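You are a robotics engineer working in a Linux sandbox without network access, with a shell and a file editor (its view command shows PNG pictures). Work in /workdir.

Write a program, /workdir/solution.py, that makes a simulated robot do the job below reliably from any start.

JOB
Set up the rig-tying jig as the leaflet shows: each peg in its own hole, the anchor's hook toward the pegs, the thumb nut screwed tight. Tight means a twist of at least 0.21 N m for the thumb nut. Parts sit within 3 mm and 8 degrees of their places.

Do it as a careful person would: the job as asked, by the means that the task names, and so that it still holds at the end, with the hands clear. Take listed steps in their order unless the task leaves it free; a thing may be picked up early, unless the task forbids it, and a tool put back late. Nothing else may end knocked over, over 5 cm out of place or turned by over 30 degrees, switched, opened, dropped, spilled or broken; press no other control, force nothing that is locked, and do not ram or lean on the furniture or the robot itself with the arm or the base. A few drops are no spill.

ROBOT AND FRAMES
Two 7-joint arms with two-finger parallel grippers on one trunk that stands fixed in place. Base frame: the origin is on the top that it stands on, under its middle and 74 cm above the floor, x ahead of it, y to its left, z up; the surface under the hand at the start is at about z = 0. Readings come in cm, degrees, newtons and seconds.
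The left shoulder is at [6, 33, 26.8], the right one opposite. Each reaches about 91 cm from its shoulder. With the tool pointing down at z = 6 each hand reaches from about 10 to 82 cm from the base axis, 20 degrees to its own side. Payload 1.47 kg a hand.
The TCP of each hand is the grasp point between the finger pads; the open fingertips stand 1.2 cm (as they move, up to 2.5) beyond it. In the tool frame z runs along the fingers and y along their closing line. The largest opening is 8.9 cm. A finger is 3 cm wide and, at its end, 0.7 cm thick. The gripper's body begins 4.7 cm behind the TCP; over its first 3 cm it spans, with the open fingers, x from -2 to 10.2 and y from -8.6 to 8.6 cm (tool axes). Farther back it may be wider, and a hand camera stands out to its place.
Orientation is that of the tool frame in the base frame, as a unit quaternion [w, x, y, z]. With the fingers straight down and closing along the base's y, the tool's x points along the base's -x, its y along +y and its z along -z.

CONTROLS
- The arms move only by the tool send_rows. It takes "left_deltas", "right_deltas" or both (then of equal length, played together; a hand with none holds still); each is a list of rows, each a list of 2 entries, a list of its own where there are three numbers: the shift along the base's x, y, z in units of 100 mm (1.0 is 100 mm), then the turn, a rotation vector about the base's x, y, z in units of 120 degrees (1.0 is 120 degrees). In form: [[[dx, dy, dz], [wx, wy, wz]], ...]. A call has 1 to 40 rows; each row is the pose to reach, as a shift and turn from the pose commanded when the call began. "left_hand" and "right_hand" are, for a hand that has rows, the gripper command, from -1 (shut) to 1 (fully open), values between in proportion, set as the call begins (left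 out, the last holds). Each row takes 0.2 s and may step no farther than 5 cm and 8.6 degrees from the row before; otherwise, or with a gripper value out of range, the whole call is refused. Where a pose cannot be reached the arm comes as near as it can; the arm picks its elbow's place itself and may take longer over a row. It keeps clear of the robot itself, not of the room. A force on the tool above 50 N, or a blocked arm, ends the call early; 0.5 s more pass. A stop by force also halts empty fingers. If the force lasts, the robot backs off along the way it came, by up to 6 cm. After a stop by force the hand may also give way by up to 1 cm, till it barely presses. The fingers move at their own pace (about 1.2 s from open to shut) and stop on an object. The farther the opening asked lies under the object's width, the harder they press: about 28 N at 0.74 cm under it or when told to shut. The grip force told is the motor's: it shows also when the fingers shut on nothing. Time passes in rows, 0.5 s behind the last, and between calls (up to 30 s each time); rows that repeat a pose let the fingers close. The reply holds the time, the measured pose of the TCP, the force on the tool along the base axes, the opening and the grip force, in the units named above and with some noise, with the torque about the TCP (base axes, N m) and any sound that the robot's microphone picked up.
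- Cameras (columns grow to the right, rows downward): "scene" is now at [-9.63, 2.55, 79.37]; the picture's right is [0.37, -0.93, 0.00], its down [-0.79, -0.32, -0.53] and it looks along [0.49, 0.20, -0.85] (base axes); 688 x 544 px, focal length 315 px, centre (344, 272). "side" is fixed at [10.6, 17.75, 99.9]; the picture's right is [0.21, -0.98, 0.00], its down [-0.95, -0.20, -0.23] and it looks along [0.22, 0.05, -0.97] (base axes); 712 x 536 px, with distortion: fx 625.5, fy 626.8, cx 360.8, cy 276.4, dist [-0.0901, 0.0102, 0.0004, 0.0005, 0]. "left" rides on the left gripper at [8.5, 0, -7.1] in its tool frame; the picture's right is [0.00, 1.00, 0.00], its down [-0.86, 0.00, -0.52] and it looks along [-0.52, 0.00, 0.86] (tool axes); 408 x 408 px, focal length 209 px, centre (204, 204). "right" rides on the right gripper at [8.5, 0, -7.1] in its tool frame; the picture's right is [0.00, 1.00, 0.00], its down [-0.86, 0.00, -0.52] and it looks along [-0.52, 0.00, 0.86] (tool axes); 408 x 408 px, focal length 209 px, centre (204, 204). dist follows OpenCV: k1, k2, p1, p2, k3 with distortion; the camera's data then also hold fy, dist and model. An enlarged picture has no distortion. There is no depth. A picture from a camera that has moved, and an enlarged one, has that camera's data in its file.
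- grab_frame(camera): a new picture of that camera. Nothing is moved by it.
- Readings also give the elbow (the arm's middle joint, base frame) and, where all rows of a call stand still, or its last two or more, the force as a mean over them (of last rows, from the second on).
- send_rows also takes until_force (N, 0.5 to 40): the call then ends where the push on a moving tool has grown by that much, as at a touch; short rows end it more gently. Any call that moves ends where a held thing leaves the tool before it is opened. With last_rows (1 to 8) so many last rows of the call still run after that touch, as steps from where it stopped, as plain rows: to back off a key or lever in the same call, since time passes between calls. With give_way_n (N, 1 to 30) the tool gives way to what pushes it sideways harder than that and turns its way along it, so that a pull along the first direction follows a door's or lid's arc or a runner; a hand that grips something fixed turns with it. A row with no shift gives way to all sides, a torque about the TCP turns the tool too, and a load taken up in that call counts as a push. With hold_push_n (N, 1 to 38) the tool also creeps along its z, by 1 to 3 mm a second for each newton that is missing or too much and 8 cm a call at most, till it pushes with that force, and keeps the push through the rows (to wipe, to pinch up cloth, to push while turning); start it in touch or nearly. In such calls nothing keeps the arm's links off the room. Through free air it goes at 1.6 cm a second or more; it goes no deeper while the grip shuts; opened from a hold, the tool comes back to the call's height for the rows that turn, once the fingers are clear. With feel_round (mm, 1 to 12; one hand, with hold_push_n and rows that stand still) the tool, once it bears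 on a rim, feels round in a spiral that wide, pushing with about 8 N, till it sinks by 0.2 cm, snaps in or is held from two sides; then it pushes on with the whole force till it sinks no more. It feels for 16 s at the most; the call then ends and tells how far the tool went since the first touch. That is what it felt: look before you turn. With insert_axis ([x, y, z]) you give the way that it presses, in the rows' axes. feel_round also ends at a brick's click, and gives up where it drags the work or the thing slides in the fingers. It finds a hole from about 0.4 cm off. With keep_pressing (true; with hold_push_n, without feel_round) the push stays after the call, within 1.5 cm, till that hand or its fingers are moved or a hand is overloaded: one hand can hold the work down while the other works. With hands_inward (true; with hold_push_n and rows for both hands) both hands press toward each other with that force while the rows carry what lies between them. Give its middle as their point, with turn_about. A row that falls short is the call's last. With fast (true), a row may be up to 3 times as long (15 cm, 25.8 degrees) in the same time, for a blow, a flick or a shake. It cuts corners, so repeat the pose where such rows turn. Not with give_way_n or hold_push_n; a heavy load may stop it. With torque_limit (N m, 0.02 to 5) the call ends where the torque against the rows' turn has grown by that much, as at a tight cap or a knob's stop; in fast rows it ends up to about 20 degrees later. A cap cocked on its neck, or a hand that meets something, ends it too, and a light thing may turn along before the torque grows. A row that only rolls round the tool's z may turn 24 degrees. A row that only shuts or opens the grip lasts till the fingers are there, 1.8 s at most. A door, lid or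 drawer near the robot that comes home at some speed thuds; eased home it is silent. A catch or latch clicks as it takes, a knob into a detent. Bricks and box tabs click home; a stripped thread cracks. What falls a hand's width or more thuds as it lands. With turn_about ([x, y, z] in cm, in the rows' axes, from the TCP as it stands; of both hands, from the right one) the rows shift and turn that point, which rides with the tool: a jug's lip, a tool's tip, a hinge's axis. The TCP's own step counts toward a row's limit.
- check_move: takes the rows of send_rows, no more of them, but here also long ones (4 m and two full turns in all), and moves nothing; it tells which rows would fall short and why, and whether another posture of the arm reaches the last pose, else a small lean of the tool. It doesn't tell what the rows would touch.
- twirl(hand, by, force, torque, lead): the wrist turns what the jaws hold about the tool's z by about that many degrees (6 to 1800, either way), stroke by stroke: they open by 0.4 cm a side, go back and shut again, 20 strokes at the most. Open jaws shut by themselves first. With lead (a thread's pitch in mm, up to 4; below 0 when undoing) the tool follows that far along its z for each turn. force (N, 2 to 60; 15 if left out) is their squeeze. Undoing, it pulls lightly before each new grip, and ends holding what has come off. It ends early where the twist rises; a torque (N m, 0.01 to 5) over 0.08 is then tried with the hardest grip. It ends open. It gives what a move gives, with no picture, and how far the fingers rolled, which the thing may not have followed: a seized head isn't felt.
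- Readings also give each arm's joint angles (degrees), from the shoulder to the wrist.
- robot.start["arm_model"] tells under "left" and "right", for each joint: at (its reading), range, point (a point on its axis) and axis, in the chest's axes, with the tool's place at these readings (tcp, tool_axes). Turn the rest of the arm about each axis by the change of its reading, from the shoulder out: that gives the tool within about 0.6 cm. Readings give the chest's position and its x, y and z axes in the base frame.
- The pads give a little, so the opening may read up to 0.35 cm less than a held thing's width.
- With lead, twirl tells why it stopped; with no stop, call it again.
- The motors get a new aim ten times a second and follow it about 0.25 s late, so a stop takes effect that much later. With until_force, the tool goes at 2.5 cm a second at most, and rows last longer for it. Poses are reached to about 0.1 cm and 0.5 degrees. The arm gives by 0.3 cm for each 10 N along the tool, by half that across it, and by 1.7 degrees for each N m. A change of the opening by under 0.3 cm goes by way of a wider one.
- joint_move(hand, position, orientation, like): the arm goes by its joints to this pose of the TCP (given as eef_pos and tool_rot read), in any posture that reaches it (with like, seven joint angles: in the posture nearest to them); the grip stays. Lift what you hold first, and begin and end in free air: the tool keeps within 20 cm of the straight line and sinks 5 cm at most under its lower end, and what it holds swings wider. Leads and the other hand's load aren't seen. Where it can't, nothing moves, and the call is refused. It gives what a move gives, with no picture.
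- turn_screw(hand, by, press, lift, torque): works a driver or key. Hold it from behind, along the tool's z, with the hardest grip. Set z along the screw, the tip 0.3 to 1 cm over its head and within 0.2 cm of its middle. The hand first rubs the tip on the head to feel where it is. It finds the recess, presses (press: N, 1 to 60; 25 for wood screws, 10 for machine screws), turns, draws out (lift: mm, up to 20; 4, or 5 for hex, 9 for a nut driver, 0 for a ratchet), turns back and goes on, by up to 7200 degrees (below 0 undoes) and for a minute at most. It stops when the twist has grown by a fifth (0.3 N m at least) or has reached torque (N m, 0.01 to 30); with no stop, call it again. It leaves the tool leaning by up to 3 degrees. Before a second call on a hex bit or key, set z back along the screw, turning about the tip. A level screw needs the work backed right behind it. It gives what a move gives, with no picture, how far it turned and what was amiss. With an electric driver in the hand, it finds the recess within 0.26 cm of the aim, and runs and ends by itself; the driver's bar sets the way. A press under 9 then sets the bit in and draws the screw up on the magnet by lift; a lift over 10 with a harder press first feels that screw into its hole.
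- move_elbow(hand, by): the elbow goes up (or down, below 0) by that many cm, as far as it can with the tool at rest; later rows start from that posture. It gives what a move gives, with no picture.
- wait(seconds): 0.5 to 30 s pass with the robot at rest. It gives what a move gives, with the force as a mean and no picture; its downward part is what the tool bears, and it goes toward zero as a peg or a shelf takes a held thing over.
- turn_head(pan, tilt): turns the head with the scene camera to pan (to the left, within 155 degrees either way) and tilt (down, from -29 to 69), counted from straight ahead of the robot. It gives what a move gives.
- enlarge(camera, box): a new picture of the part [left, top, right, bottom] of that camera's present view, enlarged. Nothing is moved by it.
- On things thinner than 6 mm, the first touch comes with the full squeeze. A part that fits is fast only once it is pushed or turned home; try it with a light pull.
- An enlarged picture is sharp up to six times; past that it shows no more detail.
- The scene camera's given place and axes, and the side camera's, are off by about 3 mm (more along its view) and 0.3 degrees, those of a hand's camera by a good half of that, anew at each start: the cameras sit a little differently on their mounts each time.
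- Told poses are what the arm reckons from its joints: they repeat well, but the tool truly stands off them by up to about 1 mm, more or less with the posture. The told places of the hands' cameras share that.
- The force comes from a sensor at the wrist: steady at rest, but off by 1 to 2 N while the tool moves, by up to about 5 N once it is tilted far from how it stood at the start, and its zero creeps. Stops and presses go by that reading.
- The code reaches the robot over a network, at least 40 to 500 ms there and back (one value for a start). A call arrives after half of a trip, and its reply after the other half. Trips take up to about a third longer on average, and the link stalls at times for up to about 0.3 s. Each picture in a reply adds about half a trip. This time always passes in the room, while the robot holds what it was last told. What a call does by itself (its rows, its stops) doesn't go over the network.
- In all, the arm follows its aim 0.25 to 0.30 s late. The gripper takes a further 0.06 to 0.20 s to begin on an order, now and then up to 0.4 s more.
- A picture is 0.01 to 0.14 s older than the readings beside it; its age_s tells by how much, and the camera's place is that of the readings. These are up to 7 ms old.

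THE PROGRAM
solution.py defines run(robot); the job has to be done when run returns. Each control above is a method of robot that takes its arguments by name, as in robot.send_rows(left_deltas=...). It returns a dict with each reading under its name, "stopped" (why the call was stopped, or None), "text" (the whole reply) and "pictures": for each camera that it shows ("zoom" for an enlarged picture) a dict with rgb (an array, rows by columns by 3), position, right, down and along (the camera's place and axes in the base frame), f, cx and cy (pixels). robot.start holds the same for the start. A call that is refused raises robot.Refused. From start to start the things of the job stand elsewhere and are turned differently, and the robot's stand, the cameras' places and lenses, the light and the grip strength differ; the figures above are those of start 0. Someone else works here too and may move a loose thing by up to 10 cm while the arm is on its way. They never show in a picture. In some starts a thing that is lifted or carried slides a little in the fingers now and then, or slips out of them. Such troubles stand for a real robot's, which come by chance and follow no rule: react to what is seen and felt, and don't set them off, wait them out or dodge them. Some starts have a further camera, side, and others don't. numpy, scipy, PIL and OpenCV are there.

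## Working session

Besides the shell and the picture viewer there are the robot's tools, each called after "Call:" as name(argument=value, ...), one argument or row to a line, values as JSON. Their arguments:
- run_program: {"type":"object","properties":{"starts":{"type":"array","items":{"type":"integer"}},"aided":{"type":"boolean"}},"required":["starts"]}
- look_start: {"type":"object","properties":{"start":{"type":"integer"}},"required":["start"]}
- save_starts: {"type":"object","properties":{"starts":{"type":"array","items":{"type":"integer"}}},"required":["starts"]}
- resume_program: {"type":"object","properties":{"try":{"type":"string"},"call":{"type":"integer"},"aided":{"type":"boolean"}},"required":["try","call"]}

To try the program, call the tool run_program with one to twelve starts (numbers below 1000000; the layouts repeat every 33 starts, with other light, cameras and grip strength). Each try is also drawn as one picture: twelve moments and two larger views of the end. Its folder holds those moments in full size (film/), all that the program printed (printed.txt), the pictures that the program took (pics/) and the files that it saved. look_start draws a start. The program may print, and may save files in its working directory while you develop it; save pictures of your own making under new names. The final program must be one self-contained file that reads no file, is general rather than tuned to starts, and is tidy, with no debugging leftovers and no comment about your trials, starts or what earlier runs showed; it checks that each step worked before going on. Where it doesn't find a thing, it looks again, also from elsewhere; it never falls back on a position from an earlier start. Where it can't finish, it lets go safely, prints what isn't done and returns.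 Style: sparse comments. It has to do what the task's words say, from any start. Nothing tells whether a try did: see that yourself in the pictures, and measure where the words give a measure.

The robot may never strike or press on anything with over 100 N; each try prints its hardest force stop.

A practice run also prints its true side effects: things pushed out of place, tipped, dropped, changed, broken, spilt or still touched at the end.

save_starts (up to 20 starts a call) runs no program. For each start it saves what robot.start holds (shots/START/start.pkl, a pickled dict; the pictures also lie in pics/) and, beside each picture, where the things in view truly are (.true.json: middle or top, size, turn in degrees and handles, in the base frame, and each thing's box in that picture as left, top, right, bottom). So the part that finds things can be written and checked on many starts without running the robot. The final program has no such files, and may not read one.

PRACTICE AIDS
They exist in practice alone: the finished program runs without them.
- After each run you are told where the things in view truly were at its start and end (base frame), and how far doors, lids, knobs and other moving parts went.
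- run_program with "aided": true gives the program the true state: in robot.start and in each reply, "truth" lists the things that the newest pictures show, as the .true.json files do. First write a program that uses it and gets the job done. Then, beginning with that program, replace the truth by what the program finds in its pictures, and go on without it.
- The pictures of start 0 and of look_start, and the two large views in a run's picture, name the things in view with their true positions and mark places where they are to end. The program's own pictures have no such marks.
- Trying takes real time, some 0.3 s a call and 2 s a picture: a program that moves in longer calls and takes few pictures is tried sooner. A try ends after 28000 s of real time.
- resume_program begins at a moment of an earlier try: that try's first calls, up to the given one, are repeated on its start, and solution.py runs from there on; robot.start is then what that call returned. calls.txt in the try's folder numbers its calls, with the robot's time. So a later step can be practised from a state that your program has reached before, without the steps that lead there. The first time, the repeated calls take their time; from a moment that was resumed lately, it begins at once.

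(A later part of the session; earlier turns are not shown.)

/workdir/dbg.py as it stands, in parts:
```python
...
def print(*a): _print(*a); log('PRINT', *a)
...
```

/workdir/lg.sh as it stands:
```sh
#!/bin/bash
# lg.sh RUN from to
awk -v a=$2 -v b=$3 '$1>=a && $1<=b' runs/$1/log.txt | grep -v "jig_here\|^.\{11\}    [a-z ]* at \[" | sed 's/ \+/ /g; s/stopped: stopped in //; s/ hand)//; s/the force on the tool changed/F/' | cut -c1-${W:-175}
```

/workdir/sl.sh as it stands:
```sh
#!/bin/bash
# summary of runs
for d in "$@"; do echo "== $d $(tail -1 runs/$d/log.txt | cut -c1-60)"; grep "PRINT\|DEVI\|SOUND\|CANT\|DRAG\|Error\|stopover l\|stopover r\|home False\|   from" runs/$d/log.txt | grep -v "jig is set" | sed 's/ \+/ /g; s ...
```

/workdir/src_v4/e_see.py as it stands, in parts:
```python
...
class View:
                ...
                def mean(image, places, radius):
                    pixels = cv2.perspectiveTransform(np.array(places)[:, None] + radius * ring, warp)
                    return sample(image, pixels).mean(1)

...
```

Call:
run_program(
  starts=[99,100,101,103,105,108,110,112,114,115,116,118],
  aided=true,
)

```text
start 99: the program ran to its end; ended at 812 s after 412 calls; force stops 0; side effects: none; picture: runs/031_start99/film.png
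truly, at the start (base frame, cm): red peg middle [39.2, 32.4, 3.5], turned -93.0 degrees; blue peg middle [33.2, 59.3, 0.7], turned 13.0 degrees; yellow peg middle [45.5, 24.4, 3.5], turned -34.0 degrees; blue peg middle [47.0, 30.1, 3.5], turned 82.0 degrees; red peg middle [15.6, 50.0, 2.3], turned -99.0 degrees; hook anchor middle [20.3, 26.0, 3.4], turned 83.0 degrees; line guide middle [50.7, 23.6, 3.8], turned -15.0 degrees; felt pad middle [24.7, -0.5, 2.3], turned -90.0 degrees; leader spool middle [35.4, -2.2, 2.3], turned 28.0 degrees; brake disc middle [42.2, 16.0, 2.2], turned -90.0 degrees; thumb nut middle [49.5, 19.0, 2.0], turned 40.0 degrees; green peg middle [29.7, 52.0, 3.6], turned -90.0 degrees; jig leaflet middle [62.7, 23.0, 13.3], turned -90.0 degrees; yellow reel cloth middle [62.4, 53.4, 1.4], its own corners [[54.8, 62.9, 0.1], [53.9, 46.5, 0.1], [68.3, 45.3, 0.1], [69.6, 63.9, 0.1]], 37% lying open; jig kit board middle [35.2, 23.0, 1.3], turned -90.0 degrees; green bait towel middle [51.9, 73.0, 1.6], its own corners [[40.9, 64.4, 1.2], [62.0, 65.2, 0.3], [59.9, 83.2, 0.6], [43.4, 79.9, 3.9]], 37% lying open
truly, at the end (base frame, cm): red peg middle [33.0, 35.0, 4.2], turned -97.0 degrees; blue peg middle [27.4, 20.6, 4.2], turned 80.0 degrees; yellow peg middle [33.0, 24.2, 4.2], turned -7.0 degrees; blue peg middle [27.4, 31.4, 4.2], turned -144.0 degrees; red peg middle [32.9, 17.1, 4.2], turned 98.0 degrees; hook anchor middle [30.2, 38.2, 4.1], turned -90.0 degrees; line guide middle [30.2, 13.4, 4.5], turned -90.0 degrees; felt pad middle [30.1, 8.4, 3.3], turned -16.0 degrees; leader spool middle [30.1, 8.3, 4.6], turned 58.0 degrees; brake disc middle [30.1, 8.4, 5.8], turned -108.0 degrees; thumb nut middle [30.1, 8.4, 6.7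], turned 2.0 degrees; red boot sock middle [17.7, 74.4, 0.5], its own corners (two of the hem, then the upper outer ends) [[35.8, 70.0, 0.8], [18.4, 82.8, 0.3], [-1.6, 72.8, 0.3], [2.0, 66.5, 1.2]], the middle of its top edge [20.5, 73.3, 0.6], 100% lying open; red boot sock middle [17.7, 68.1, 0.3], its own corners (two of the hem, then the upper outer ends) [[35.8, 63.7, 0.6], [18.3, 76.5, 0.1], [-1.7, 66.6, 0.2], [2.0, 60.0, 0.6]], the middle of its top edge [20.5, 66.9, 0.2], 100% lying open; green peg middle [29.7, 52.0, 3.6], turned -90.0 degrees
The jig is set up.

start 100: the program ran to its end; ended at 819 s after 401 calls; force stops 0; side effects: none; picture: runs/031_start100/film.png
truly, at the start (base frame, cm): red peg middle [38.3, 9.4, 3.5], turned 36.0 degrees; blue peg middle [43.1, 27.6, 3.5], turned -102.0 degrees; yellow peg middle [19.7, 30.3, 3.5], turned -103.0 degrees; blue peg middle [39.1, 40.1, 2.3], turned -35.0 degrees; red peg middle [44.9, 8.0, 3.5], turned 125.0 degrees; hook anchor middle [20.1, 17.3, 3.4], turned -28.0 degrees; line guide middle [23.5, 35.5, 3.8], turned 17.0 degrees; felt pad middle [24.7, -20.5, 2.3], turned -90.0 degrees; leader spool middle [45.9, 1.9, 2.3], turned -8.0 degrees; brake disc middle [42.2, -4.0, 2.2], turned -90.0 degrees; thumb nut middle [31.2, -27.5, 2.0], turned -92.0 degrees; jig leaflet middle [62.7, 3.0, 13.3], turned -90.0 degrees; green peg middle [29.7, 32.0, 3.6], turned -90.0 degrees; yellow reel cloth middle [62.4, 33.4, 1.4], its own corners [[54.8, 42.9, 0.1], [53.9, 26.5, 0.1], [68.3, 25.3, 0.1], [69.6, 43.9, 0.1]], 37% lying open; green bait towel middle [51.9, 53.0, 1.6], its own corners [[40.9, 44.4, 1.2], [62.0, 45.2, 0.3], [59.9, 63.2, 0.6], [43.4, 59.9, 3.9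]], 37% lying open; jig base middle [30.2, 3.0, 4.2], turned -90.0 degrees
truly, at the end (base frame, cm): red peg middle [33.0, 14.9, 4.2], turned -9.0 degrees; blue peg middle [27.4, 11.4, 4.2], turned -102.0 degrees; yellow peg middle [33.0, 4.2, 4.2], turned 1.0 degrees; blue peg middle [27.4, 0.6, 4.2], turned -97.0 degrees; red peg middle [33.0, -3.0, 4.2], turned 81.0 degrees; hook anchor middle [30.2, 18.1, 4.1], turned -90.0 degrees; line guide middle [30.2, -6.6, 4.5], turned 90.0 degrees; felt pad middle [30.1, -11.6, 3.3], turned -61.0 degrees; leader spool middle [30.2, -11.7, 4.6], turned -38.0 degrees; brake disc middle [30.1, -11.7, 5.8], turned -117.0 degrees; thumb nut middle [30.2, -11.6, 6.7], turned -112.0 degrees; red boot sock middle [17.7, 54.4, 0.5], its own corners (two of the hem, then the upper outer ends) [[35.8, 50.0, 0.8], [18.4, 62.8, 0.3], [-1.6, 52.8, 0.3], [2.0, 46.5, 1.2]], the middle of its top edge [20.5, 53.3, 0.6], 100% lying open; red boot sock middle [17.7, 48.1, 0.3], its own corners (two of the hem, then the upper outer ends) [[35.8, 43.7, 0.6], [18.3, 56.5, 0.1], [-1.7, 46.6, 0.2], [2.0, 40.0, 0.6]], the middle of its top edge [20.5, 46.9, 0.2], 100% lying open
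Trying again: the fingers did not close well on the spool.
The jig is set up.

start 101: the program ran to its end; ended at 1154 s after 518 calls; force stops 0; side effects: none; picture: runs/031_start101/film.png
truly, at the start (base frame, cm): red peg middle [17.5, 49.3, 0.7], turned 179.0 degrees; blue peg middle [47.9, 46.0, 3.5], turned -55.0 degrees; yellow peg middle [16.9, 38.6, 0.7], turned -104.0 degrees; blue peg middle [36.2, 57.7, 2.3], turned -107.0 degrees; red peg middle [15.7, 16.9, 2.3], turned 19.0 degrees; hook anchor middle [43.3, 34.2, 3.4], turned -136.0 degrees; line guide middle [16.8, 54.7, 0.8], turned -159.0 degrees; felt pad middle [24.7, -0.5, 2.3], turned -90.0 degrees; leader spool middle [18.1, 24.4, 2.0], turned 83.0 degrees; brake disc middle [42.2, 16.0, 2.2], turned -90.0 degrees; thumb nut middle [48.0, 3.3, 2.0], turned 158.0 degrees; jig leaflet middle [62.7, 21.7, 13.3], turned -91.0 degrees; jig base middle [30.2, 23.0, 4.2], turned -90.0 degrees; jig kit board middle [35.2, 23.0, 1.3], turned -90.0 degrees; red boot sock middle [17.7, 74.4, 0.5], its own corners (two of the hem, then the upper outer ends) [[35.8, 70.0, 0.8], [18.4, 82.8, 0.3], [-1.6, 72.8, 0.3], [2.0, 66.5, 1.2]], the middle of its top edge [20.5, 73.3, 0.6], 100% lying open; red boot sock middle [17.7, 68.1, 0.3], its own corners (two of the hem, then the upper outer ends) [[35.8, 63.7, 0.6], [18.3, 76.5, 0.1], [-1.7, 66.6, 0.2], [2.0, 60.0, 0.6]], the middle of its top edge [20.5, 66.9, 0.2], 100% lying open
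truly, at the end (base frame, cm): red peg middle [33.0, 16.9, 4.2], turned 84.0 degrees; blue peg middle [27.4, 31.3, 4.2], turned 44.0 degrees; yellow peg middle [33.0, 24.1, 4.2], turned -104.0 degrees; blue peg middle [27.3, 20.6, 4.2], turned -164.0 degrees; red peg middle [33.0, 34.9, 4.2], turned -91.0 degrees; hook anchor middle [30.2, 38.1, 4.1], turned -90.0 degrees; line guide middle [30.2, 13.4, 4.5], turned 90.0 degrees; felt pad middle [30.1, 8.3, 3.3], turned -108.0 degrees; leader spool middle [30.1, 8.3, 4.6], turned 159.0 degrees; brake disc middle [30.1, 8.3, 5.8], turned -54.0 degrees; thumb nut middle [30.2, 8.4, 6.7], turned 169.0 degrees; red boot sock middle [17.7, 74.4, 0.5], its own corners (two of the hem, then the upper outer ends) [[35.8, 70.0, 0.8], [18.4, 82.8, 0.3], [-1.6, 72.8, 0.3], [2.0, 66.5, 1.2]], the middle of its top edge [20.5, 73.3, 0.6], 100% lying open; red boot sock middle [17.7, 68.1, 0.3], its own corners (two of the hem, then the upper outer ends) [[35.8, 63.7, 0.6], [18.3, 76.5, 0.1], [-1.7, 66.6, 0.2], [2.0, 60.0, 0.6]], the middle of its top edge [20.5, 66.9, 0.2], 100% lying open; green peg middle [29.7, 52.0, 3.6], turned -90.0 degrees
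The jig is set up.

start 103: the program ran to its end; ended at 841 s after 400 calls; force stops 0; side effects: none; picture: runs/031_start103/film.png
truly, at the start (base frame, cm): red peg middle [23.8, 33.1, 3.5], turned 12.0 degrees; blue peg middle [39.0, 31.2, 3.5], turned -158.0 degrees; yellow peg middle [17.6, 48.0, 2.3], turned -42.0 degrees; blue peg middle [39.6, 9.7, 3.5], turned 165.0 degrees; red peg middle [38.8, 42.6, 3.5], turned 74.0 degrees; hook anchor middle [44.5, 36.7, 3.4], turned -142.0 degrees; line guide middle [47.2, 24.2, 3.8], turned 33.0 degrees; felt pad middle [24.7, -10.5, 2.3], turned -90.0 degrees; leader spool middle [44.3, -14.4, 2.3], turned -127.0 degrees; brake disc middle [42.2, 6.0, 2.2], turned -90.0 degrees; thumb nut middle [20.5, 5.6, 2.0], turned 42.0 degrees; green peg middle [29.7, 42.0, 3.6], turned -90.0 degrees; jig leaflet middle [63.0, 13.1, 13.3], turned -89.0 degrees; green bait towel middle [51.9, 63.0, 1.6], its own corners [[40.9, 54.4, 1.2], [62.0, 55.2, 0.3], [59.9, 73.2, 0.6], [43.4, 69.9, 3.9]], 37% lying open; jig base middle [30.2, 13.0, 4.2], turned -90.0 degrees; jig kit board middle [35.2, 13.0, 1.3], turned -90.0 degrees
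truly, at the end (base frame, cm): red peg middle [33.0, 25.1, 4.2], turned 36.0 degrees; blue peg middle [27.4, 21.5, 4.2], turned -144.0 degrees; yellow peg middle [33.0, 14.3, 4.2], turned 93.0 degrees; blue peg middle [27.4, 10.6, 4.2], turned 151.0 degrees; red peg middle [32.9, 7.0, 4.2], turned 176.0 degrees; hook anchor middle [30.2, 28.2, 4.1], turned -90.0 degrees; line guide middle [30.1, 3.4, 4.5], turned -90.0 degrees; felt pad middle [30.2, -1.6, 3.3], turned -75.0 degrees; leader spool middle [30.2, -1.6, 4.6], turned -113.0 degrees; brake disc middle [30.2, -1.5, 5.8], turned -90.0 degrees; thumb nut middle [30.1, -1.6, 6.7], turned 20.0 degrees; red boot sock middle [17.7, 64.4, 0.5], its own corners (two of the hem, then the upper outer ends) [[35.8, 60.0, 0.8], [18.4, 72.8, 0.3], [-1.6, 62.8, 0.3], [2.0, 56.5, 1.2]], the middle of its top edge [20.5, 63.3, 0.6], 100% lying open; red boot sock middle [17.7, 58.1, 0.3], its own corners (two of the hem, then the upper outer ends) [[35.8, 53.7, 0.6], [18.3, 66.5, 0.1], [-1.7, 56.6, 0.2], [2.0, 50.0, 0.6]], the middle of its top edge [20.5, 56.9, 0.2], 100% lying open
Trying again: the fingers met something on their way to the spool.
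Trying again: the spool is not where it was.
The jig is set up.

start 105: the program ran to its end; ended at 747 s after 360 calls; force stops 0; side effects: none; picture: runs/031_start105/film.png
truly, at the start (base frame, cm): red peg middle [47.2, 10.3, 3.5], turned 56.0 degrees; blue peg middle [47.8, 29.8, 3.5], turned -47.0 degrees; yellow peg middle [39.2, 10.7, 3.5], turned 16.0 degrees; blue peg middle [20.8, 6.0, 3.5], turned 149.0 degrees; red peg middle [19.7, 1.1, 3.5], turned -57.0 degrees; hook anchor middle [47.2, 23.5, 3.4], turned 65.0 degrees; line guide middle [48.2, -17.1, 3.8], turned -128.0 degrees; felt pad middle [24.7, -20.5, 2.3], turned -90.0 degrees; leader spool middle [41.9, 5.4, 2.3], turned 89.0 degrees; brake disc middle [42.2, -4.0, 2.2], turned -90.0 degrees; thumb nut middle [49.4, -11.0, 2.0], turned -63.0 degrees; jig base middle [30.2, 3.0, 4.2], turned -90.0 degrees; jig kit board middle [35.2, 3.0, 1.3], turned -90.0 degrees; green peg middle [29.7, 32.0, 3.6], turned -90.0 degrees; jig leaflet middle [62.7, 3.0, 13.3], turned -90.0 degrees; yellow reel cloth middle [62.4, 33.4, 1.4], its own corners [[54.8, 42.9, 0.1], [53.9, 26.5, 0.1], [68.3, 25.3, 0.1], [69.6, 43.9, 0.1]], 37% lying open
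truly, at the end (base frame, cm): red peg middle [33.0, 15.0, 4.2], turned 101.0 degrees; blue peg middle [27.4, 0.6, 4.2], turned -95.0 degrees; yellow peg middle [33.0, 4.2, 4.2], turned 19.0 degrees; blue peg middle [27.4, 11.4, 4.2], turned 148.0 degrees; red peg middle [33.0, -3.0, 4.2], turned -116.0 degrees; hook anchor middle [30.2, 18.2, 4.1], turned -90.0 degrees; line guide middle [30.2, -6.6, 4.5], turned -90.0 degrees; felt pad middle [30.2, -11.6, 3.3], turned -59.0 degrees; leader spool middle [30.2, -11.7, 4.6], turned 75.0 degrees; brake disc middle [30.2, -11.7, 5.8], turned -103.0 degrees; thumb nut middle [30.2, -11.6, 6.7], turned -101.0 degrees; red boot sock middle [17.7, 54.4, 0.5], its own corners (two of the hem, then the upper outer ends) [[35.8, 50.0, 0.8], [18.4, 62.8, 0.3], [-1.6, 52.8, 0.3], [2.0, 46.5, 1.2]], the middle of its top edge [20.5, 53.3, 0.6], 100% lying open; red boot sock middle [17.7, 48.1, 0.3], its own corners (two of the hem, then the upper outer ends) [[35.8, 43.7, 0.6], [18.3, 56.5, 0.1], [-1.7, 46.6, 0.2], [2.0, 40.0, 0.6]], the middle of its top edge [20.5, 46.9, 0.2], 100% lying open
The jig is set up.

start 108: the program ran to its end; ended at 876 s after 420 calls; force stops 0; side effects: none; picture: runs/031_start108/film.png
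truly, at the start (base frame, cm): red peg middle [21.4, 24.0, 3.5], turned 93.0 degrees; blue peg middle [49.3, 26.6, 3.5], turned -42.0 degrees; yellow peg middle [41.6, 23.3, 3.5], turned -79.0 degrees; blue peg middle [44.3, 36.2, 3.5], turned 123.0 degrees; red peg middle [20.7, 10.7, 3.5], turned -58.0 degrees; hook anchor middle [18.3, 39.2, 2.2], turned -65.0 degrees; line guide middle [41.7, -15.6, 3.8], turned 65.0 degrees; felt pad middle [24.7, -20.5, 2.3], turned -90.0 degrees; leader spool middle [16.4, -24.8, 1.1], turned 66.0 degrees; brake disc middle [42.2, -4.0, 2.2], turned -90.0 degrees; thumb nut middle [15.0, -1.9, 0.8], turned 25.0 degrees; green peg middle [29.7, 32.0, 3.6], turned -90.0 degrees; jig kit board middle [35.2, 3.0, 1.3], turned -90.0 degrees; jig base middle [30.2, 3.0, 4.2], turned -90.0 degrees; jig leaflet middle [62.7, 3.0, 13.3], turned -90.0 degrees; yellow reel cloth middle [62.4, 33.5, 1.4], its own corners [[54.8, 42.9, 0.1], [53.9, 26.5, 0.1], [68.3, 25.3, 0.1], [69.6, 43.9, 0.1]], 37% lying open
truly, at the end (base frame, cm): red peg middle [33.0, -2.9, 4.2], turned 85.0 degrees; blue peg middle [27.3, 11.4, 4.2], turned -150.0 degrees; yellow peg middle [33.0, 4.3, 4.2], turned -86.0 degrees; blue peg middle [27.4, 0.6, 4.2], turned 59.0 degrees; red peg middle [33.0, 15.0, 4.2], turned -15.0 degrees; hook anchor middle [30.2, 18.2, 4.1], turned -90.0 degrees; line guide middle [30.2, -6.6, 4.5], turned 90.0 degrees; felt pad middle [30.1, -11.6, 3.3], turned -94.0 degrees; leader spool middle [30.1, -11.6, 4.6], turned 127.0 degrees; brake disc middle [30.1, -11.6, 5.8], turned -130.0 degrees; thumb nut middle [30.2, -11.6, 6.7], turned 19.0 degrees; red boot sock middle [17.7, 54.4, 0.5], its own corners (two of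 the hem, then the upper outer ends) [[35.7, 50.1, 0.8], [18.3, 62.8, 0.3], [-1.6, 52.8, 0.3], [2.0, 46.5, 1.2]], the middle of its top edge [20.5, 53.3, 0.6], 100% lying open; red boot sock middle [17.7, 48.1, 0.3], its own corners (two of the hem, then the upper outer ends) [[35.8, 43.8, 0.6], [18.3, 56.5, 0.1], [-1.8, 46.6, 0.2], [2.0, 40.0, 0.6]], the middle of its top edge [20.5, 47.0, 0.2], 100% lying open
The jig is set up.

start 110: the program ran to its end; ended at 791 s after 395 calls; force stops 0; side effects: none; picture: runs/031_start110/film.png
truly, at the start (base frame, cm): red peg middle [49.3, 21.2, 3.5], turned -150.0 degrees; blue peg middle [46.7, 26.8, 3.5], turned 110.0 degrees; yellow peg middle [17.2, 25.9, 2.3], turned -134.0 degrees; blue peg middle [43.2, 33.0, 3.5], turned 130.0 degrees; red peg middle [15.9, 1.8, 2.3], turned -8.0 degrees; hook anchor middle [16.3, -3.7, 2.2], turned 72.0 degrees; line guide middle [48.7, 4.6, 3.8], turned 6.0 degrees; felt pad middle [24.7, -20.5, 2.3], turned -90.0 degrees; leader spool middle [31.5, -28.5, 2.3], turned 55.0 degrees; brake disc middle [42.2, -4.0, 2.2], turned -90.0 degrees; thumb nut middle [30.5, -18.9, 2.0], turned -48.0 degrees; jig base middle [30.2, 3.0, 4.2], turned -90.0 degrees; jig kit board middle [35.2, 3.0, 1.3], turned -90.0 degrees; green peg middle [29.7, 32.0, 3.6], turned -90.0 degrees; jig leaflet middle [62.7, 3.0, 13.3], turned -90.0 degrees
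truly, at the end (base frame, cm): red peg middle [33.0, 15.0, 4.2], turned 163.0 degrees; blue peg middle [27.4, 11.4, 4.2], turned 81.0 degrees; yellow peg middle [33.0, 4.2, 4.2], turned -106.0 degrees; blue peg middle [27.4, 0.6, 4.2], turned 39.0 degrees; red peg middle [32.9, -3.0, 4.2], turned 68.0 degrees; hook anchor middle [30.2, 18.2, 4.1], turned -90.0 degrees; line guide middle [30.1, -6.6, 4.5], turned 90.0 degrees; felt pad middle [30.1, -11.5, 3.3], turned -73.0 degrees; leader spool middle [30.1, -11.7, 4.6], turned 24.0 degrees; brake disc middle [30.1, -11.6, 5.8], turned -122.0 degrees; thumb nut middle [30.1, -11.6, 6.7], turned -30.0 degrees; red boot sock middle [17.7, 54.4, 0.5], its own corners (two of the hem, then the upper outer ends) [[35.8, 50.0, 0.8], [18.4, 62.8, 0.3], [-1.6, 52.8, 0.3], [2.0, 46.5, 1.2]], the middle of its top edge [20.5, 53.3, 0.6], 100% lying open; red boot sock middle [17.7, 48.1, 0.3], its own corners (two of the hem, then the upper outer ends) [[35.8, 43.7, 0.6], [18.3, 56.5, 0.1], [-1.7, 46.6, 0.2], [2.0, 40.0, 0.6]], the middle of its top edge [20.5, 46.9, 0.2], 100% lying open
Trying again: the fingers did not close well on the thumb nut.
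The jig is set up.

start 112: the program ran to its end; ended at 878 s after 400 calls; force stops 0; side effects: none; picture: runs/031_start112/film.png
truly, at the start (base frame, cm): red peg middle [47.6, 9.4, 3.5], turned -18.0 degrees; blue peg middle [43.5, 25.1, 3.5], turned 136.0 degrees; yellow peg middle [47.0, 20.6, 3.5], turned -153.0 degrees; blue peg middle [16.7, 29.6, 0.7], turned -52.0 degrees; red peg middle [38.9, 31.4, 3.5], turned -13.0 degrees; hook anchor middle [20.0, 23.4, 3.4], turned 23.0 degrees; line guide middle [20.2, 8.9, 3.8], turned -87.0 degrees; felt pad middle [24.7, -20.5, 2.3], turned -90.0 degrees; leader spool middle [38.6, -24.5, 2.3], turned 17.0 degrees; brake disc middle [42.2, -4.0, 2.2], turned -90.0 degrees; thumb nut middle [17.6, -11.1, 1.4], turned 97.0 degrees; jig leaflet middle [62.5, 2.4, 13.3], turned -90.0 degrees; jig base middle [30.2, 3.0, 4.2], turned -90.0 degrees; jig kit board middle [35.2, 3.0, 1.3], turned -90.0 degrees; green peg middle [29.7, 32.0, 3.6], turned -90.0 degrees
truly, at the end (base frame, cm): red peg middle [33.0, 15.1, 4.2], turned 56.0 degrees; blue peg middle [27.3, 11.5, 4.2], turned 149.0 degrees; yellow peg middle [33.0, 4.2, 4.2], turned -169.0 degrees; blue peg middle [27.4, 0.7, 4.2], turned -82.0 degrees; red peg middle [33.0, -2.9, 4.2], turned -137.0 degrees; hook anchor middle [30.2, 18.2, 4.1], turned -90.0 degrees; line guide middle [30.2, -6.6, 4.5], turned -90.0 degrees; felt pad middle [30.1, -11.5, 3.3], turned -60.0 degrees; leader spool middle [30.1, -11.6, 4.6], turned -29.0 degrees; brake disc middle [30.2, -11.5, 5.8], turned -123.0 degrees; thumb nut middle [30.1, -11.6, 6.7], turned -113.0 degrees; red boot sock middle [17.7, 54.4, 0.5], its own corners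 (two of the hem, then the upper outer ends) [[35.8, 50.0, 0.8], [18.4, 62.8, 0.3], [-1.6, 52.8, 0.3], [2.0, 46.5, 1.2]], the middle of its top edge [20.5, 53.3, 0.6], 100% lying open; red boot sock middle [17.7, 48.1, 0.3], its own corners (two of the hem, then the upper outer ends) [[35.8, 43.7, 0.6], [18.3, 56.5, 0.1], [-1.7, 46.6, 0.2], [2.0, 40.0, 0.6]], the middle of its top edge [20.5, 46.9, 0.2], 100% lying open
The jig is set up.

start 114: the program ran to its end; ended at 879 s after 426 calls; force stops 0; side effects: none; picture: runs/031_start114/film.png
truly, at the start (base frame, cm): red peg middle [15.9, 26.3, 2.3], turned 63.0 degrees; blue peg middle [20.8, 26.7, 3.5], turned -99.0 degrees; yellow peg middle [15.3, 21.9, 2.3], turned -23.0 degrees; blue peg middle [23.6, 27.8, 1.9], turned 130.0 degrees; red peg middle [46.8, 16.3, 3.5], turned -78.0 degrees; hook anchor middle [19.8, 40.6, 3.4], turned -31.0 degrees; line guide middle [44.1, -8.1, 3.8], turned -22.0 degrees; felt pad middle [24.7, -15.5, 2.3], turned -90.0 degrees; leader spool middle [28.0, -26.6, 2.1], turned -15.0 degrees; brake disc middle [42.2, 1.0, 2.2], turned -90.0 degrees; thumb nut middle [49.6, 5.1, 2.0], turned 149.0 degrees; jig base middle [30.2, 8.0, 4.2], turned -90.0 degrees; jig kit board middle [35.2, 8.0, 1.3], turned -90.0 degrees; jig leaflet middle [62.9, 6.1, 13.3], turned -90.0 degrees; green peg middle [29.7, 37.0, 3.6], turned -90.0 degrees; yellow reel cloth middle [62.3, 38.5, 1.4], its own corners [[54.8, 47.9, 0.1], [53.9, 31.5, 0.1], [68.3, 30.3, 0.1], [69.6, 48.9, 0.1]], 37% lying open
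truly, at the end (base frame, cm): red peg middle [32.9, 2.1, 4.2], turned 137.0 degrees; blue peg middle [27.3, 16.4, 4.2], turned -111.0 degrees; yellow peg middle [33.0, 9.2, 4.2], turned -39.0 degrees; blue peg middle [27.3, 5.7, 4.2], turned 53.0 degrees; red peg middle [33.0, 20.1, 4.2], turned -65.0 degrees; hook anchor middle [30.2, 23.2, 4.1], turned -90.0 degrees; line guide middle [30.1, -1.5, 4.5], turned -90.0 degrees; felt pad middle [30.2, -6.5, 3.3], turned -78.0 degrees; leader spool middle [30.2, -6.5, 4.6], turned 158.0 degrees; brake disc middle [30.2, -6.5, 5.8], turned -90.0 degrees; thumb nut middle [30.2, -6.5, 6.7], turned 97.0 degrees; red boot sock middle [17.7, 59.4, 0.5], its own corners (two of the hem, then the upper outer ends) [[35.7, 55.1, 0.8], [18.3, 67.8, 0.3], [-1.6, 57.8, 0.3], [2.0, 51.5, 1.2]], the middle of its top edge [20.5, 58.3, 0.6], 100% lying open; red boot sock middle [17.7, 53.1, 0.3], its own corners (two of the hem, then the upper outer ends) [[35.8, 48.8, 0.6], [18.3, 61.5, 0.1], [-1.8, 51.6, 0.2], [2.0, 45.0, 0.6]], the middle of its top edge [20.5, 52.0, 0.2], 100% lying open
The jig is set up.

start 115: the program ran to its end; ended at 858 s after 380 calls; force stops 0; side effects: none; picture: runs/031_start115/film.png
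truly, at the start (base frame, cm): red peg middle [13.3, 11.8, 2.3], turned -124.0 degrees; blue peg middle [10.2, 22.0, 0.7], turned 67.0 degrees; yellow peg middle [39.4, 34.7, 3.5], turned 5.0 degrees; blue peg middle [42.9, 20.0, 3.5], turned 83.0 degrees; red peg middle [14.7, 21.6, 3.5], turned -88.0 degrees; hook anchor middle [15.7, 16.9, 3.4], turned -121.0 degrees; line guide middle [24.2, 38.1, 2.6], turned -121.0 degrees; felt pad middle [19.7, -20.5, 2.3], turned -90.0 degrees; leader spool middle [42.5, -20.9, 2.3], turned -92.0 degrees; brake disc middle [37.2, -4.0, 2.2], turned -90.0 degrees; thumb nut middle [12.2, -17.6, 0.8], turned 40.0 degrees; jig leaflet middle [58.4, 1.6, 13.3], turned -91.0 degrees; green bait towel middle [46.9, 53.0, 1.6], its own corners [[35.9, 44.5, 1.2], [57.0, 45.3, 0.3], [54.9, 63.2, 0.6], [38.4, 59.9, 3.9]], 37% lying open; jig kit board middle [30.2, 3.0, 1.3], turned -90.0 degrees; jig base middle [25.2, 3.0, 4.2], turned -90.0 degrees; green peg middle [24.7, 32.0, 3.6], turned -90.0 degrees
truly, at the end (base frame, cm): red peg middle [28.0, -2.9, 4.2], turned -141.0 degrees; blue peg middle [22.3, 0.7, 4.2], turned -88.0 degrees; yellow peg middle [28.0, 4.3, 4.2], turned -62.0 degrees; blue peg middle [22.4, 11.5, 4.2], turned 98.0 degrees; red peg middle [28.0, 15.1, 4.2], turned -108.0 degrees; hook anchor middle [25.2, 18.2, 4.1], turned -90.0 degrees; line guide middle [25.2, -6.5, 4.5], turned -90.0 degrees; felt pad middle [25.1, -11.5, 3.3], turned -74.0 degrees; leader spool middle [25.2, -11.5, 4.6], turned 26.0 degrees; brake disc middle [25.1, -11.5, 5.8], turned -150.0 degrees; thumb nut middle [25.2, -11.5, 6.7], turned 49.0 degrees; red boot sock middle [12.7, 54.4, 0.5], its own corners (two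 of the hem, then the upper outer ends) [[30.7, 50.1, 0.8], [13.3, 62.8, 0.3], [-6.6, 52.8, 0.3], [-3.0, 46.5, 1.2]], the middle of its top edge [15.5, 53.3, 0.6], 100% lying open; red boot sock middle [12.7, 48.1, 0.3], its own corners (two of the hem, then the upper outer ends) [[30.8, 43.8, 0.6], [13.3, 56.5, 0.1], [-6.8, 46.6, 0.2], [-3.0, 40.0, 0.6]], the middle of its top edge [15.5, 47.0, 0.2], 100% lying open
Trying again: a part slipped out of the fingers.
The jig is set up.

start 116: the program ran to its end; ended at 760 s after 382 calls; force stops 0; side effects: none; picture: runs/031_start116/film.png
truly, at the start (base frame, cm): red peg middle [17.4, 31.8, 2.3], turned 162.0 degrees; blue peg middle [24.1, 23.1, 1.9], turned -66.0 degrees; yellow peg middle [45.8, 7.9, 3.5], turned -100.0 degrees; blue peg middle [16.0, 4.0, 2.3], turned 166.0 degrees; red peg middle [19.5, 38.0, 2.3], turned 101.0 degrees; hook anchor middle [16.8, 12.0, 2.2], turned -1.0 degrees; line guide middle [39.9, 26.1, 3.8], turned 165.0 degrees; felt pad middle [24.7, -20.5, 2.3], turned -90.0 degrees; leader spool middle [36.9, -28.2, 2.3], turned 39.0 degrees; brake disc middle [42.2, -4.0, 2.2], turned -90.0 degrees; thumb nut middle [17.9, -8.4, 1.0], turned 163.0 degrees; jig leaflet middle [62.7, 3.0, 13.3], turned -90.0 degrees; green peg middle [29.7, 32.0, 3.6], turned -90.0 degrees; jig kit board middle [35.2, 3.0, 1.3], turned -90.0 degrees; jig base middle [30.2, 3.0, 4.2], turned -90.0 degrees; yellow reel cloth middle [62.4, 33.5, 1.4], its own corners [[54.8, 42.9, 0.1], [53.9, 26.5, 0.1], [68.3, 25.3, 0.1], [69.6, 43.9, 0.1]], 37% lying open
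truly, at the end (base frame, cm): red peg middle [33.0, 15.1, 4.2], turned 172.0 degrees; blue peg middle [27.3, 0.6, 4.2], turned -58.0 degrees; yellow peg middle [33.0, 4.2, 4.2], turned -84.0 degrees; blue peg middle [27.4, 11.5, 4.2], turned 154.0 degrees; red peg middle [33.0, -2.9, 4.2], turned 159.0 degrees; hook anchor middle [30.2, 18.2, 4.1], turned -90.0 degrees; line guide middle [30.2, -6.6, 4.5], turned 90.0 degrees; felt pad middle [30.1, -11.5, 3.3], turned -107.0 degrees; leader spool middle [30.2, -11.5, 4.6], turned 36.0 degrees; brake disc middle [30.1, -11.5, 5.8], turned -89.0 degrees; thumb nut middle [30.1, -11.5, 6.7], turned -176.0 degrees; red boot sock middle [17.7, 54.4, 0.5], its own corners (two of the hem, then the upper outer ends) [[35.7, 50.1, 0.8], [18.3, 62.8, 0.3], [-1.6, 52.8, 0.3], [2.0, 46.5, 1.2]], the middle of its top edge [20.5, 53.3, 0.6], 100% lying open; red boot sock middle [17.7, 48.1, 0.3], its own corners (two of the hem, then the upper outer ends) [[35.8, 43.8, 0.6], [18.3, 56.5, 0.1], [-1.8, 46.6, 0.2], [2.0, 40.0, 0.6]], the middle of its top edge [20.5, 47.0, 0.2], 100% lying open
The jig is set up.

start 118: the program ran to its end; ended at 943 s after 392 calls; force stops 0; side effects: none; picture: runs/031_start118/film.png
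truly, at the start (base frame, cm): red peg middle [16.3, 14.9, 2.3], turned 6.0 degrees; blue peg middle [40.9, 40.0, 2.3], turned 80.0 degrees; yellow peg middle [50.6, 19.6, 3.5], turned 104.0 degrees; blue peg middle [41.2, 31.0, 3.5], turned 77.0 degrees; red peg middle [48.5, -2.0, 3.5], turned -138.0 degrees; hook anchor middle [32.8, 38.6, 1.5], turned 13.0 degrees; line guide middle [17.5, 25.9, 2.6], turned -34.0 degrees; felt pad middle [24.7, -20.5, 2.3], turned -90.0 degrees; leader spool middle [15.6, -8.3, 1.1], turned 63.0 degrees; brake disc middle [42.2, -4.0, 2.2], turned -90.0 degrees; thumb nut middle [33.4, -27.3, 2.0], turned -167.0 degrees; jig base middle [30.2, 3.0, 4.2], turned -90.0 degrees; green peg middle [29.7, 32.0, 3.6], turned -90.0 degrees; jig kit board middle [35.2, 3.0, 1.3], turned -90.0 degrees; jig leaflet middle [63.4, 2.0, 13.3], turned -89.0 degrees; yellow reel cloth middle [62.4, 33.5, 1.4], its own corners [[54.8, 42.9, 0.1], [53.9, 26.5, 0.1], [68.3, 25.3, 0.1], [69.6, 43.9, 0.1]], 37% lying open
truly, at the end (base frame, cm): red peg middle [33.0, 15.0, 4.2], turned 51.0 degrees; blue peg middle [27.4, 0.6, 4.2], turned 18.0 degrees; yellow peg middle [33.0, 4.2, 4.2], turned 73.0 degrees; blue peg middle [27.4, 11.4, 4.2], turned 47.0 degrees; red peg middle [33.0, -3.0, 4.2], turned -123.0 degrees; hook anchor middle [30.1, 18.1, 4.1], turned -90.0 degrees; line guide middle [30.1, -6.6, 4.5], turned 90.0 degrees; felt pad middle [30.2, -11.6, 3.3], turned -30.0 degrees; leader spool middle [30.2, -11.6, 4.6], turned 78.0 degrees; brake disc middle [30.1, -11.6, 5.8], turned -121.0 degrees; thumb nut middle [30.2, -11.6, 6.7], turned 167.0 degrees; red boot sock middle [17.7, 54.4, 0.4], its own corners (two of the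 hem, then the upper outer ends) [[35.7, 50.0, 0.7], [18.3, 62.8, 0.3], [-1.6, 52.8, 0.3], [2.0, 46.5, 1.2]], the middle of its top edge [20.5, 53.3, 0.6], 100% lying open; red boot sock middle [17.7, 48.1, 0.3], its own corners (two of the hem, then the upper outer ends) [[35.8, 43.8, 0.6], [18.3, 56.5, 0.1], [-1.8, 46.6, 0.2], [2.0, 40.0, 0.6]], the middle of its top edge [20.5, 47.0, 0.2], 100% lying open
The jig is set up.
```

```bash
cd /workdir; ./sl.sh $(ls runs | grep '^031_') | grep -v "from \[" | cut -c1-130; for r in runs/031_*; do grep "twirl" $r/log.txt | tail -1 | sed 's/ \+/ /g' | cut -c1-260; done | head -4; tail -32 runs/031_start99/texts.txt | grep -i "stop\|twist\|torque\|roll" | cut -c1-250
```

```text
== 031_start100  401   819 END
 268 460 the fingers did not close well on the spool.
== 031_start101  518  1154 END
 89 196 CANT SLIDE left [16.54 54.28 3.18] [-40.4 -42.3 -14.2 165.8 156.3 -27.1 20.2] [4.6 3. 6. ] left hand would fall short: row
== 031_start103  400   841 END
 276 490 the fingers met something on their way to the spool.
 282 504 the spool is not where it was.
 320 573 DEVIATES [ 37. -0. 18. 135. 0. 45. 144.] [ -3. -1. 58. 135. 1. 45. 144.]
== 031_start105  360   746 END
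== 031_start108  420   876 END
 5 11 DEVIATES [ 90. -43. -88. 81. 13. 132. -108.] [ 97. -69. -67. 82. 0. 129. -82.]
== 031_start110  395   791 END
 309 528 the fingers did not close well on the thumb nut.
== 031_start112  400   878 END
== 031_start114  426   879 END
 5 14 DEVIATES [ -24. -26. -12. 98. -113. -70. 49.] [ 33. -64. -20. 130. 3. 34. -85.]
 6 16 DEVIATES [ 29. -35. -61. 91. -132. -12. 71.] [ 7. -20. -58. 101. -79. -28. 32.]
== 031_start115  380   858 END
 282 556 a part slipped out of the fingers.
== 031_start116  382   760 END
== 031_start118  392   942 END
== 031_start99  412   812 END
 2 4 DEVIATES [ 29. -0. -53. 98. 1. 69. -70.] [ 52. -2. -76. 98. -1. 68. -69.]
 354 757 twirl {'by': 1440} stopped: the twist at the wrist rose to the torque asked for pos [ 30.16 -11.53 9.03] F [ 0.8 -0.2 0.8] ['fingers rolled: 10.0']
 467 1072 twirl {'by': 1440} stopped: the twist at the wrist rose to the torque asked for pos [30.22 8.43 9.01] F [-0.7 -0.8 0.2] ['fingers rolled: 10.0']
 353 779 twirl {'by': 1440} stopped: the twist at the wrist rose to the torque asked for pos [30.17 -1.52 8.69] F [-0.7 0.4 -0.1] ['fingers rolled: 798.0']
 312 681 twirl {'by': 1440} stopped: the twist at the wrist rose to the torque asked for pos [ 30.17 -11.73 9.12] F [ 0.7 -0.6 0. ] ['fingers rolled: 10.0']
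fingers rolled: 1030.0
left_wrist_torque: [-0.01, 0.0, 0.02]
right_wrist_torque: [0.04, 0.01, 0.01]
fingers rolled: 772.0
stopped: the twist at the wrist rose to the torque asked for
```

```bash
cd /workdir && for r in runs/031_*; do echo "$r: $(grep "twirl" $r/log.txt | sed 's/ \+/ /g; s/.*twirl {.by.: \([-0-9]*\)} stopped: \(.\{4,48\}\).* pos \[ *[-0-9.]* *[-0-9.]* *\([-0-9.]*\) *\].*rolled: \([-0-9.]*\).*/[\1 \2 z\3 r\4]/' | tr '\n' ' ')"; done | cut -c1-400; grep -v "^left_\|^right_\|^chest\|^head\|^$\|^t:" runs/031_start100/texts.txt | tail -14 | cut -c1-260
```

```text
runs/031_start100: [360 None z9.54 r360.0] [1440 None z8.66 r900.0] [1440 None z8.65 r900.0] [1440 the twist at the wrist rose to the torque asked  z9.03 r10.0] 
runs/031_start101: [360 None z9.5 r360.0] [1440 None z8.8 r910.0] [1440 None z8.83 r890.0] [1440 the twist at the wrist rose to the torque asked  z9.01 r10.0] 
runs/031_start103: [360 None z9.62 r360.0] [1440 None z8.73 r1020.0] [1440 the twist at the wrist rose to the torque asked  z8.69 r798.0] 
runs/031_start105: [360 None z9.53 r360.0] [1440 None z8.78 r910.0] [1440 None z8.63 r900.0] [1440 the twist at the wrist rose to the torque asked  z9.12 r10.0] 
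runs/031_start108: [360 None z9.56 r360.0] [1440 None z8.82 r1030.0] [1440 the twist at the wrist rose to the torque asked  z8.65 r796.0] 
runs/031_start110: [360 None z9.58 r360.0] [1440 None z8.69 r930.0] [1440 the twist at the wrist rose to the torque asked  z8.87 r849.0] 
runs/031_start112: [360 None z9.64 r360.0] [1440 None z8.71 r1050.0] [1440 the twist at the wrist rose to the torque asked  z8.89 r771.0] 
runs/031_start114: [360 None z9.99 r360.0] [1440 None z8.66 r940.0] [1440 the twist at the wrist rose to the torque asked  z8.94 r850.0] 
runs/031_start115: [360 None z9.55 r360.0] [1440 None z8.74 r1010.0] [1440 the twist at the wrist rose to the torque asked  z8.74 r797.0] 
runs/031_start116: [360 None z10.02 r360.0] [1440 None z8.68 r970.0] [1440 the twist at the wrist rose to the torque asked  z8.87 r850.0] 
runs/031_start118: [360 None z9.56 r360.0] [1440 None z8.58 r1020.0] [1440 the twist at the wrist rose to the torque asked  z8.64 r818.0] 
runs/031_start99: [360 None z9.54 r360.0] [1440 None z8.72 r1030.0] [1440 the twist at the wrist rose to the torque asked  z8.64 r772.0] 
right joints allow a turn about the tool's z of: [310.0, -40.0]
the right tool went since the first touch: [0.21, -0.11, 0.0]
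fingers rolled: 360.0
strokes: 3
fingers rolled: 900.0
strokes: 6
fingers rolled: 900.0
strokes: 6
fingers rolled: 10.0
strokes: 2
stopped: the twist at the wrist rose to the torque asked for
```

```bash
cd /workdir && W=160 ./lg.sh 031_start100 258 280; W=160 ./lg.sh 031_start103 268 296;  W=160 ./lg.sh 031_start110 300 320
```

```text
 259 439 check felt pad home True lift -0.01 at [ 30.17 -11.51 3.36] tilt 0 yaw -90 ERR [-0.03 0.09 -0.04] (tilt 0 yaw -61.0) sc 13.1 e 0.78 p 0.71 #72
 259 439 FILL spool 0
 259 439 plan 4s spool left cost 2.5 tilt 0 w 5.4/7.0 aside -0.70 gc 1.0 gap 9.0 tcp [46.52 1.8 3.72]
 263 448 refresh spool at [45.84 1.96 2.3 ] tilt 0 yaw 0 ERR [-0.06 0.06 0. ] (tilt 0 yaw -8.0) sc 52.6 e 0.90 p 0.86 #73
 268 460 PRINT Trying again: the fingers did not close well on the spool.
 269 462 FILL spool 1
 278 468 spot 3.7s #74 eye [-9.44 0.2 79.32] missing []
 278 468 plan 4s spool left cost 3.5 tilt 0 w 5.4/7.0 aside -0.70 gc 1.0 gap 9.4 tcp [41.22 3.69 3.72]
 269 470 check felt pad home True lift -0.01 at [30.19 -1.7 3.35] tilt 0 yaw -90 ERR [-0.01 -0.1 -0.05] (tilt 0 yaw -76.0) sc 14.7 e 0.77 p 0.72 #68
 269 470 FILL spool 0
 269 470 plan 7s spool left cost 4.1 tilt 15 w 5.4/7.0 aside -0.70 gc 1.0 gap 9.1 tcp [ 44.55 -14.42 3.85]
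 273 483 refresh spool at [ 44.25 -14.53 2.3 ] tilt 0 yaw 0 ERR [-0.05 -0.13 0. ] (tilt 0 yaw -127.0) sc 52.7 e 0.90 p 0.88 #69
 276 490 send_rows {'until_force': 6} row 26 (left: F pos [ 44.6 -14.49 5.57] F [-1. 0.7 1.5] []
 276 490 PRINT Trying again: the fingers met something on their way to the spool.
 277 492 FILL spool 1
 277 492 plan 7s spool left cost 4.0 tilt 15 w 5.4/7.0 aside -0.70 gc 1.0 gap 9.5 tcp [ 44.47 -14.31 3.86]
 281 504 refresh spool at [ 44.58 -12.19 3.9 ] tilt 90 yaw -72 ERR [ 1.48 -3.59 1.6 ] (tilt 0 yaw -127.0) sc -6.2 e 0.16 p 0.24 #70
 282 504 spot 1.5s #71 eye [48.71 -9.91 22.51] missing []
 282 504 PRINT Trying again: the spool is not where it was.
 282 504 FILL spool 2
 282 504 plan 6s spool left cost 3.8 tilt 15 w 5.4/7.0 aside -0.70 gc 1.0 gap 9.8 tcp [43.18 -8.44 3.85]
 286 517 refresh spool at [43.03 -8.7 2.3 ] tilt 0 yaw -0 ERR [-0.07 -0.1 0. ] (tilt 0 yaw -127.0) sc 53.0 e 0.91 p 0.86 #72
 291 527 closed spool moved [ 0.01 -0. -0. ] [-0. -0.1 0. ] at [43.02 -8.69 2.31] tilt 0 yaw -120 ERR [-0.08 -0.09 0.01] (tilt 0 yaw -127.0) sc 49.3 e 0.92 p 0.
 293 529 in_hand spool moved [-0. 0.01 0.01] [ 0. 0. -0.] at [42.98 -8.69 12.12] tilt 0 yaw -120 ERR [-0.02 -0.09 0.02] (tilt 0 yaw -127.0) sc 51.1 e 0.92 p 0.8
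 293 529 taken, opening 5.36 force 19.2
 295 531 in_hand spool moved [ 0.01 0.02 -0.05] [ 0. -0. -0.] at [30.16 -1.66 12.2 ] tilt 0 yaw -105 ERR [-0.04 -0.06 0. ] (tilt 0 yaw -112.0) sc 49.9 e 0.91 p 
 301 510 check brake disc home True lift -0.07 at [ 30.19 -11.56 5.7 ] tilt 0 yaw -90 ERR [ 0.09 0.14 -0.1 ] (tilt 0 yaw -121.0) sc 9.2 e 0.81 p 0.45 #79
 301 510 FILL thumb nut 0
 301 510 plan 4s thumb nut left cost 8.9 tilt 0 w 3.0/4.6 aside 0.00 gc 0.9 gap 9.9 tcp [ 30.53 -18.91 4.2 ]
 305 519 refresh thumb nut at [ 30.52 -18.83 1.95] tilt 0 yaw 0 ERR [ 0.02 0.07 -0.05] (tilt 0 yaw -48.0) sc 10.5 e 0.71 p 0.83 #80
 309 528 PRINT Trying again: the fingers did not close well on the thumb nut.
 310 530 FILL thumb nut 1
```

```bash
cd /workdir && grep -n "twirl" runs/031_start100/calls.txt | cut -c1-150; grep -n "twirl" runs/031_start118/calls.txt | cut -c1-150; cat > solution.py <<'E'
import numpy as np
def run(robot):
    s = robot.start
    hand = min(("left", "right"), key=lambda h: s[h + "_eef_pos"][2])
    zero = [[[0, 0, 0], [0, 0, 0]]]
    def yaw():
        r = robot.grab_frame(camera=hand)
        return [t["yaw"] for t in r["truth"] if t["name"] == "thumb nut" and "yaw" in t]
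    def rows(r, **o): return robot.send_rows(**{hand + "_deltas": r}, **o)
    print("nut yaw", yaw(), s[hand + "_joint angles"])
    r = rows(zero * 3, **{hand + "_hand": -1}); r = rows(zero * 4)
    print("grip", r[hand + "_grip_width"], r[hand + "_finger_force"], r[hand + "_wrist_torque"])
    for sense, name in ((-1, "tighten"), (1, "undo")):
        for i in range(9 if sense < 0 else 22):
            r = rows([[[0, 0, 0], [0, 0, sense * 0.25 / 120]]] * 4)
            print(name, i, r[hand + "_wrist_torque"][2], end=" | ")
            if sense < 0 and abs(r[hand + "_wrist_torque"][2]) > 0.24: break
        print("\nnut yaw", yaw())
E
```

```text
348:348 606.0 s twirl
350:350 669.9 s twirl
352:352 733.8 s twirl
354:354 757.3 s twirl
340:340 719.9 s twirl
342:342 785.9 s twirl
344:344 867.3 s twirl
```

```bash
cd /workdir && sed -i 's/sense \* 0.25/sense * 0.5/; s/range(9 if/range(14 if/' solution.py
```

```text
(no output)
```

Call:
resume_program(
  try="031_start100",
  call=354,
  aided=true,
)

```text
start 100: the program ran to its end; ended at 810 s after 38 calls; force stops 0; side effects: brake nut is still touched; picture: runs/032_start100/film.png
truly, at the start (base frame, cm): red peg middle [38.3, 9.4, 3.5], turned 36.0 degrees; blue peg middle [43.1, 27.6, 3.5], turned -102.0 degrees; yellow peg middle [19.7, 30.3, 3.5], turned -103.0 degrees; blue peg middle [39.1, 40.1, 2.3], turned -35.0 degrees; red peg middle [44.9, 8.0, 3.5], turned 125.0 degrees; hook anchor middle [20.1, 17.3, 3.4], turned -28.0 degrees; line guide middle [23.5, 35.5, 3.8], turned 17.0 degrees; felt pad middle [24.7, -20.5, 2.3], turned -90.0 degrees; leader spool middle [45.9, 1.9, 2.3], turned -8.0 degrees; brake disc middle [42.2, -4.0, 2.2], turned -90.0 degrees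; thumb nut middle [31.2, -27.5, 2.0], turned -92.0 degrees; jig leaflet middle [62.7, 3.0, 13.3], turned -90.0 degrees; green peg middle [29.7, 32.0, 3.6], turned -90.0 degrees; yellow reel cloth middle [62.4, 33.4, 1.4], its own corners [[54.8, 42.9, 0.1], [53.9, 26.5, 0.1], [68.3, 25.3, 0.1], [69.6, 43.9, 0.1]], 37% lying open; green bait towel middle [51.9, 53.0, 1.6], its own corners [[40.9, 44.4, 1.2], [62.0, 45.2, 0.3], [59.9, 63.2, 0.6], [43.4, 59.9, 3.9]], 37% lying open; jig base middle [30.2, 3.0, 4.2], turned -90.0 degrees
truly, at the end (base frame, cm): red peg middle [33.0, 14.9, 4.2], turned -9.0 degrees; blue peg middle [27.4, 11.4, 4.2], turned -102.0 degrees; yellow peg middle [33.0, 4.2, 4.2], turned 1.0 degrees; blue peg middle [27.4, 0.6, 4.2], turned -97.0 degrees; red peg middle [33.0, -3.0, 4.2], turned 81.0 degrees; hook anchor middle [30.2, 18.1, 4.1], turned -90.0 degrees; line guide middle [30.2, -6.6, 4.5], turned 90.0 degrees; felt pad middle [30.1, -11.6, 3.3], turned -61.0 degrees; leader spool middle [30.2, -11.7, 4.6], turned -38.0 degrees; brake disc middle [30.1, -11.7, 5.8], turned -117.0 degrees; thumb nut middle [30.2, -11.6, 6.7], turned -110.0 degrees; jig base middle [30.2, 3.0, 4.2], turned -90.0 degrees; jig kit board middle [35.2, 3.0, 1.3], turned -90.0 degrees; jig leaflet middle [62.7, 3.0, 13.3], turned -90.0 degrees; green peg middle [29.7, 32.0, 3.6], turned -90.0 degrees
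nut yaw [-112.0] [30.6, 20.5, 32.4, 118.6, -15.1, 44.7, -26.0]
grip 2.84 27.9 [0.0, 0.13, 0.05]
tighten 0 0.19 | tighten 1 0.21 | tighten 2 0.2 | tighten 3 0.24 | tighten 4 0.19 | tighten 5 0.24 | tighten 6 0.24 | tighten 7 0.24 | tighten 8 0.23 | tighten 9 0.21 | tighten 10 0.3 | 
nut yaw [-115.0]
undo 0 0.03 | undo 1 0.0 | undo 2 0.0 | undo 3 -0.07 | undo 4 -0.04 | undo 5 -0.06 | undo 6 -0.04 | undo 7 -0.11 | undo 8 -0.16 | undo 9 -0.15 | undo 10 -0.09 | undo 11 -0.07 | undo 12 -0.12 | undo 13 -0.09 | undo 14 -0.16 | undo 15 -0.15 | undo 16 -0.15 | undo 17 -0.15 | undo 18 -0.11 | undo 19 -0.1 | undo 20 -0.16 | undo 21 -0.1 | 
nut yaw [-110.0]
```

```bash
cd /workdir && cat > p_tight.py <<'E'
import numpy as np
def run(robot):
    s = robot.start
    hand = min(("left", "right"), key=lambda h: s[h + "_eef_pos"][2])
    zero = [[[0, 0, 0], [0, 0, 0]]]
    def nut():
        r = robot.grab_frame(camera=hand)
        return [t for t in r["truth"] if t["name"] == "thumb nut" and "yaw" in t][0]
    def rows(r, **o): return robot.send_rows(**{hand + "_deltas": r}, **o)
    def tz(n=4): return np.mean([robot.wait(seconds=0.5)[hand + "_wrist_torque"][2] for _ in range(n)])
    print(nut(), "free %.3f" % tz(8))
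    r = rows(zero * 3, **{hand + "_hand": -1}); r = rows(zero * 4)
    print("grip", r[hand + "_grip_width"], r[hand + "_finger_force"], "%.3f" % tz(), nut()["yaw"])
    for i in range(24):
        r = rows([[[0, 0, 0], [0, 0, -1.0 / 120]]] * 3)
        t = tz(3)
        print("%d: %.2f/%.2f %s" % (i + 1, r[hand + "_wrist_torque"][2], t, nut()["yaw"]), end=" | ")
        if t > 0.45: break
    rows(zero * 3, **{hand + "_hand": 0.2})
    print("\nopen", nut()["yaw"], "%.3f" % tz(8))
E
cp p_tight.py solution.py
```

```text
(no output)
```

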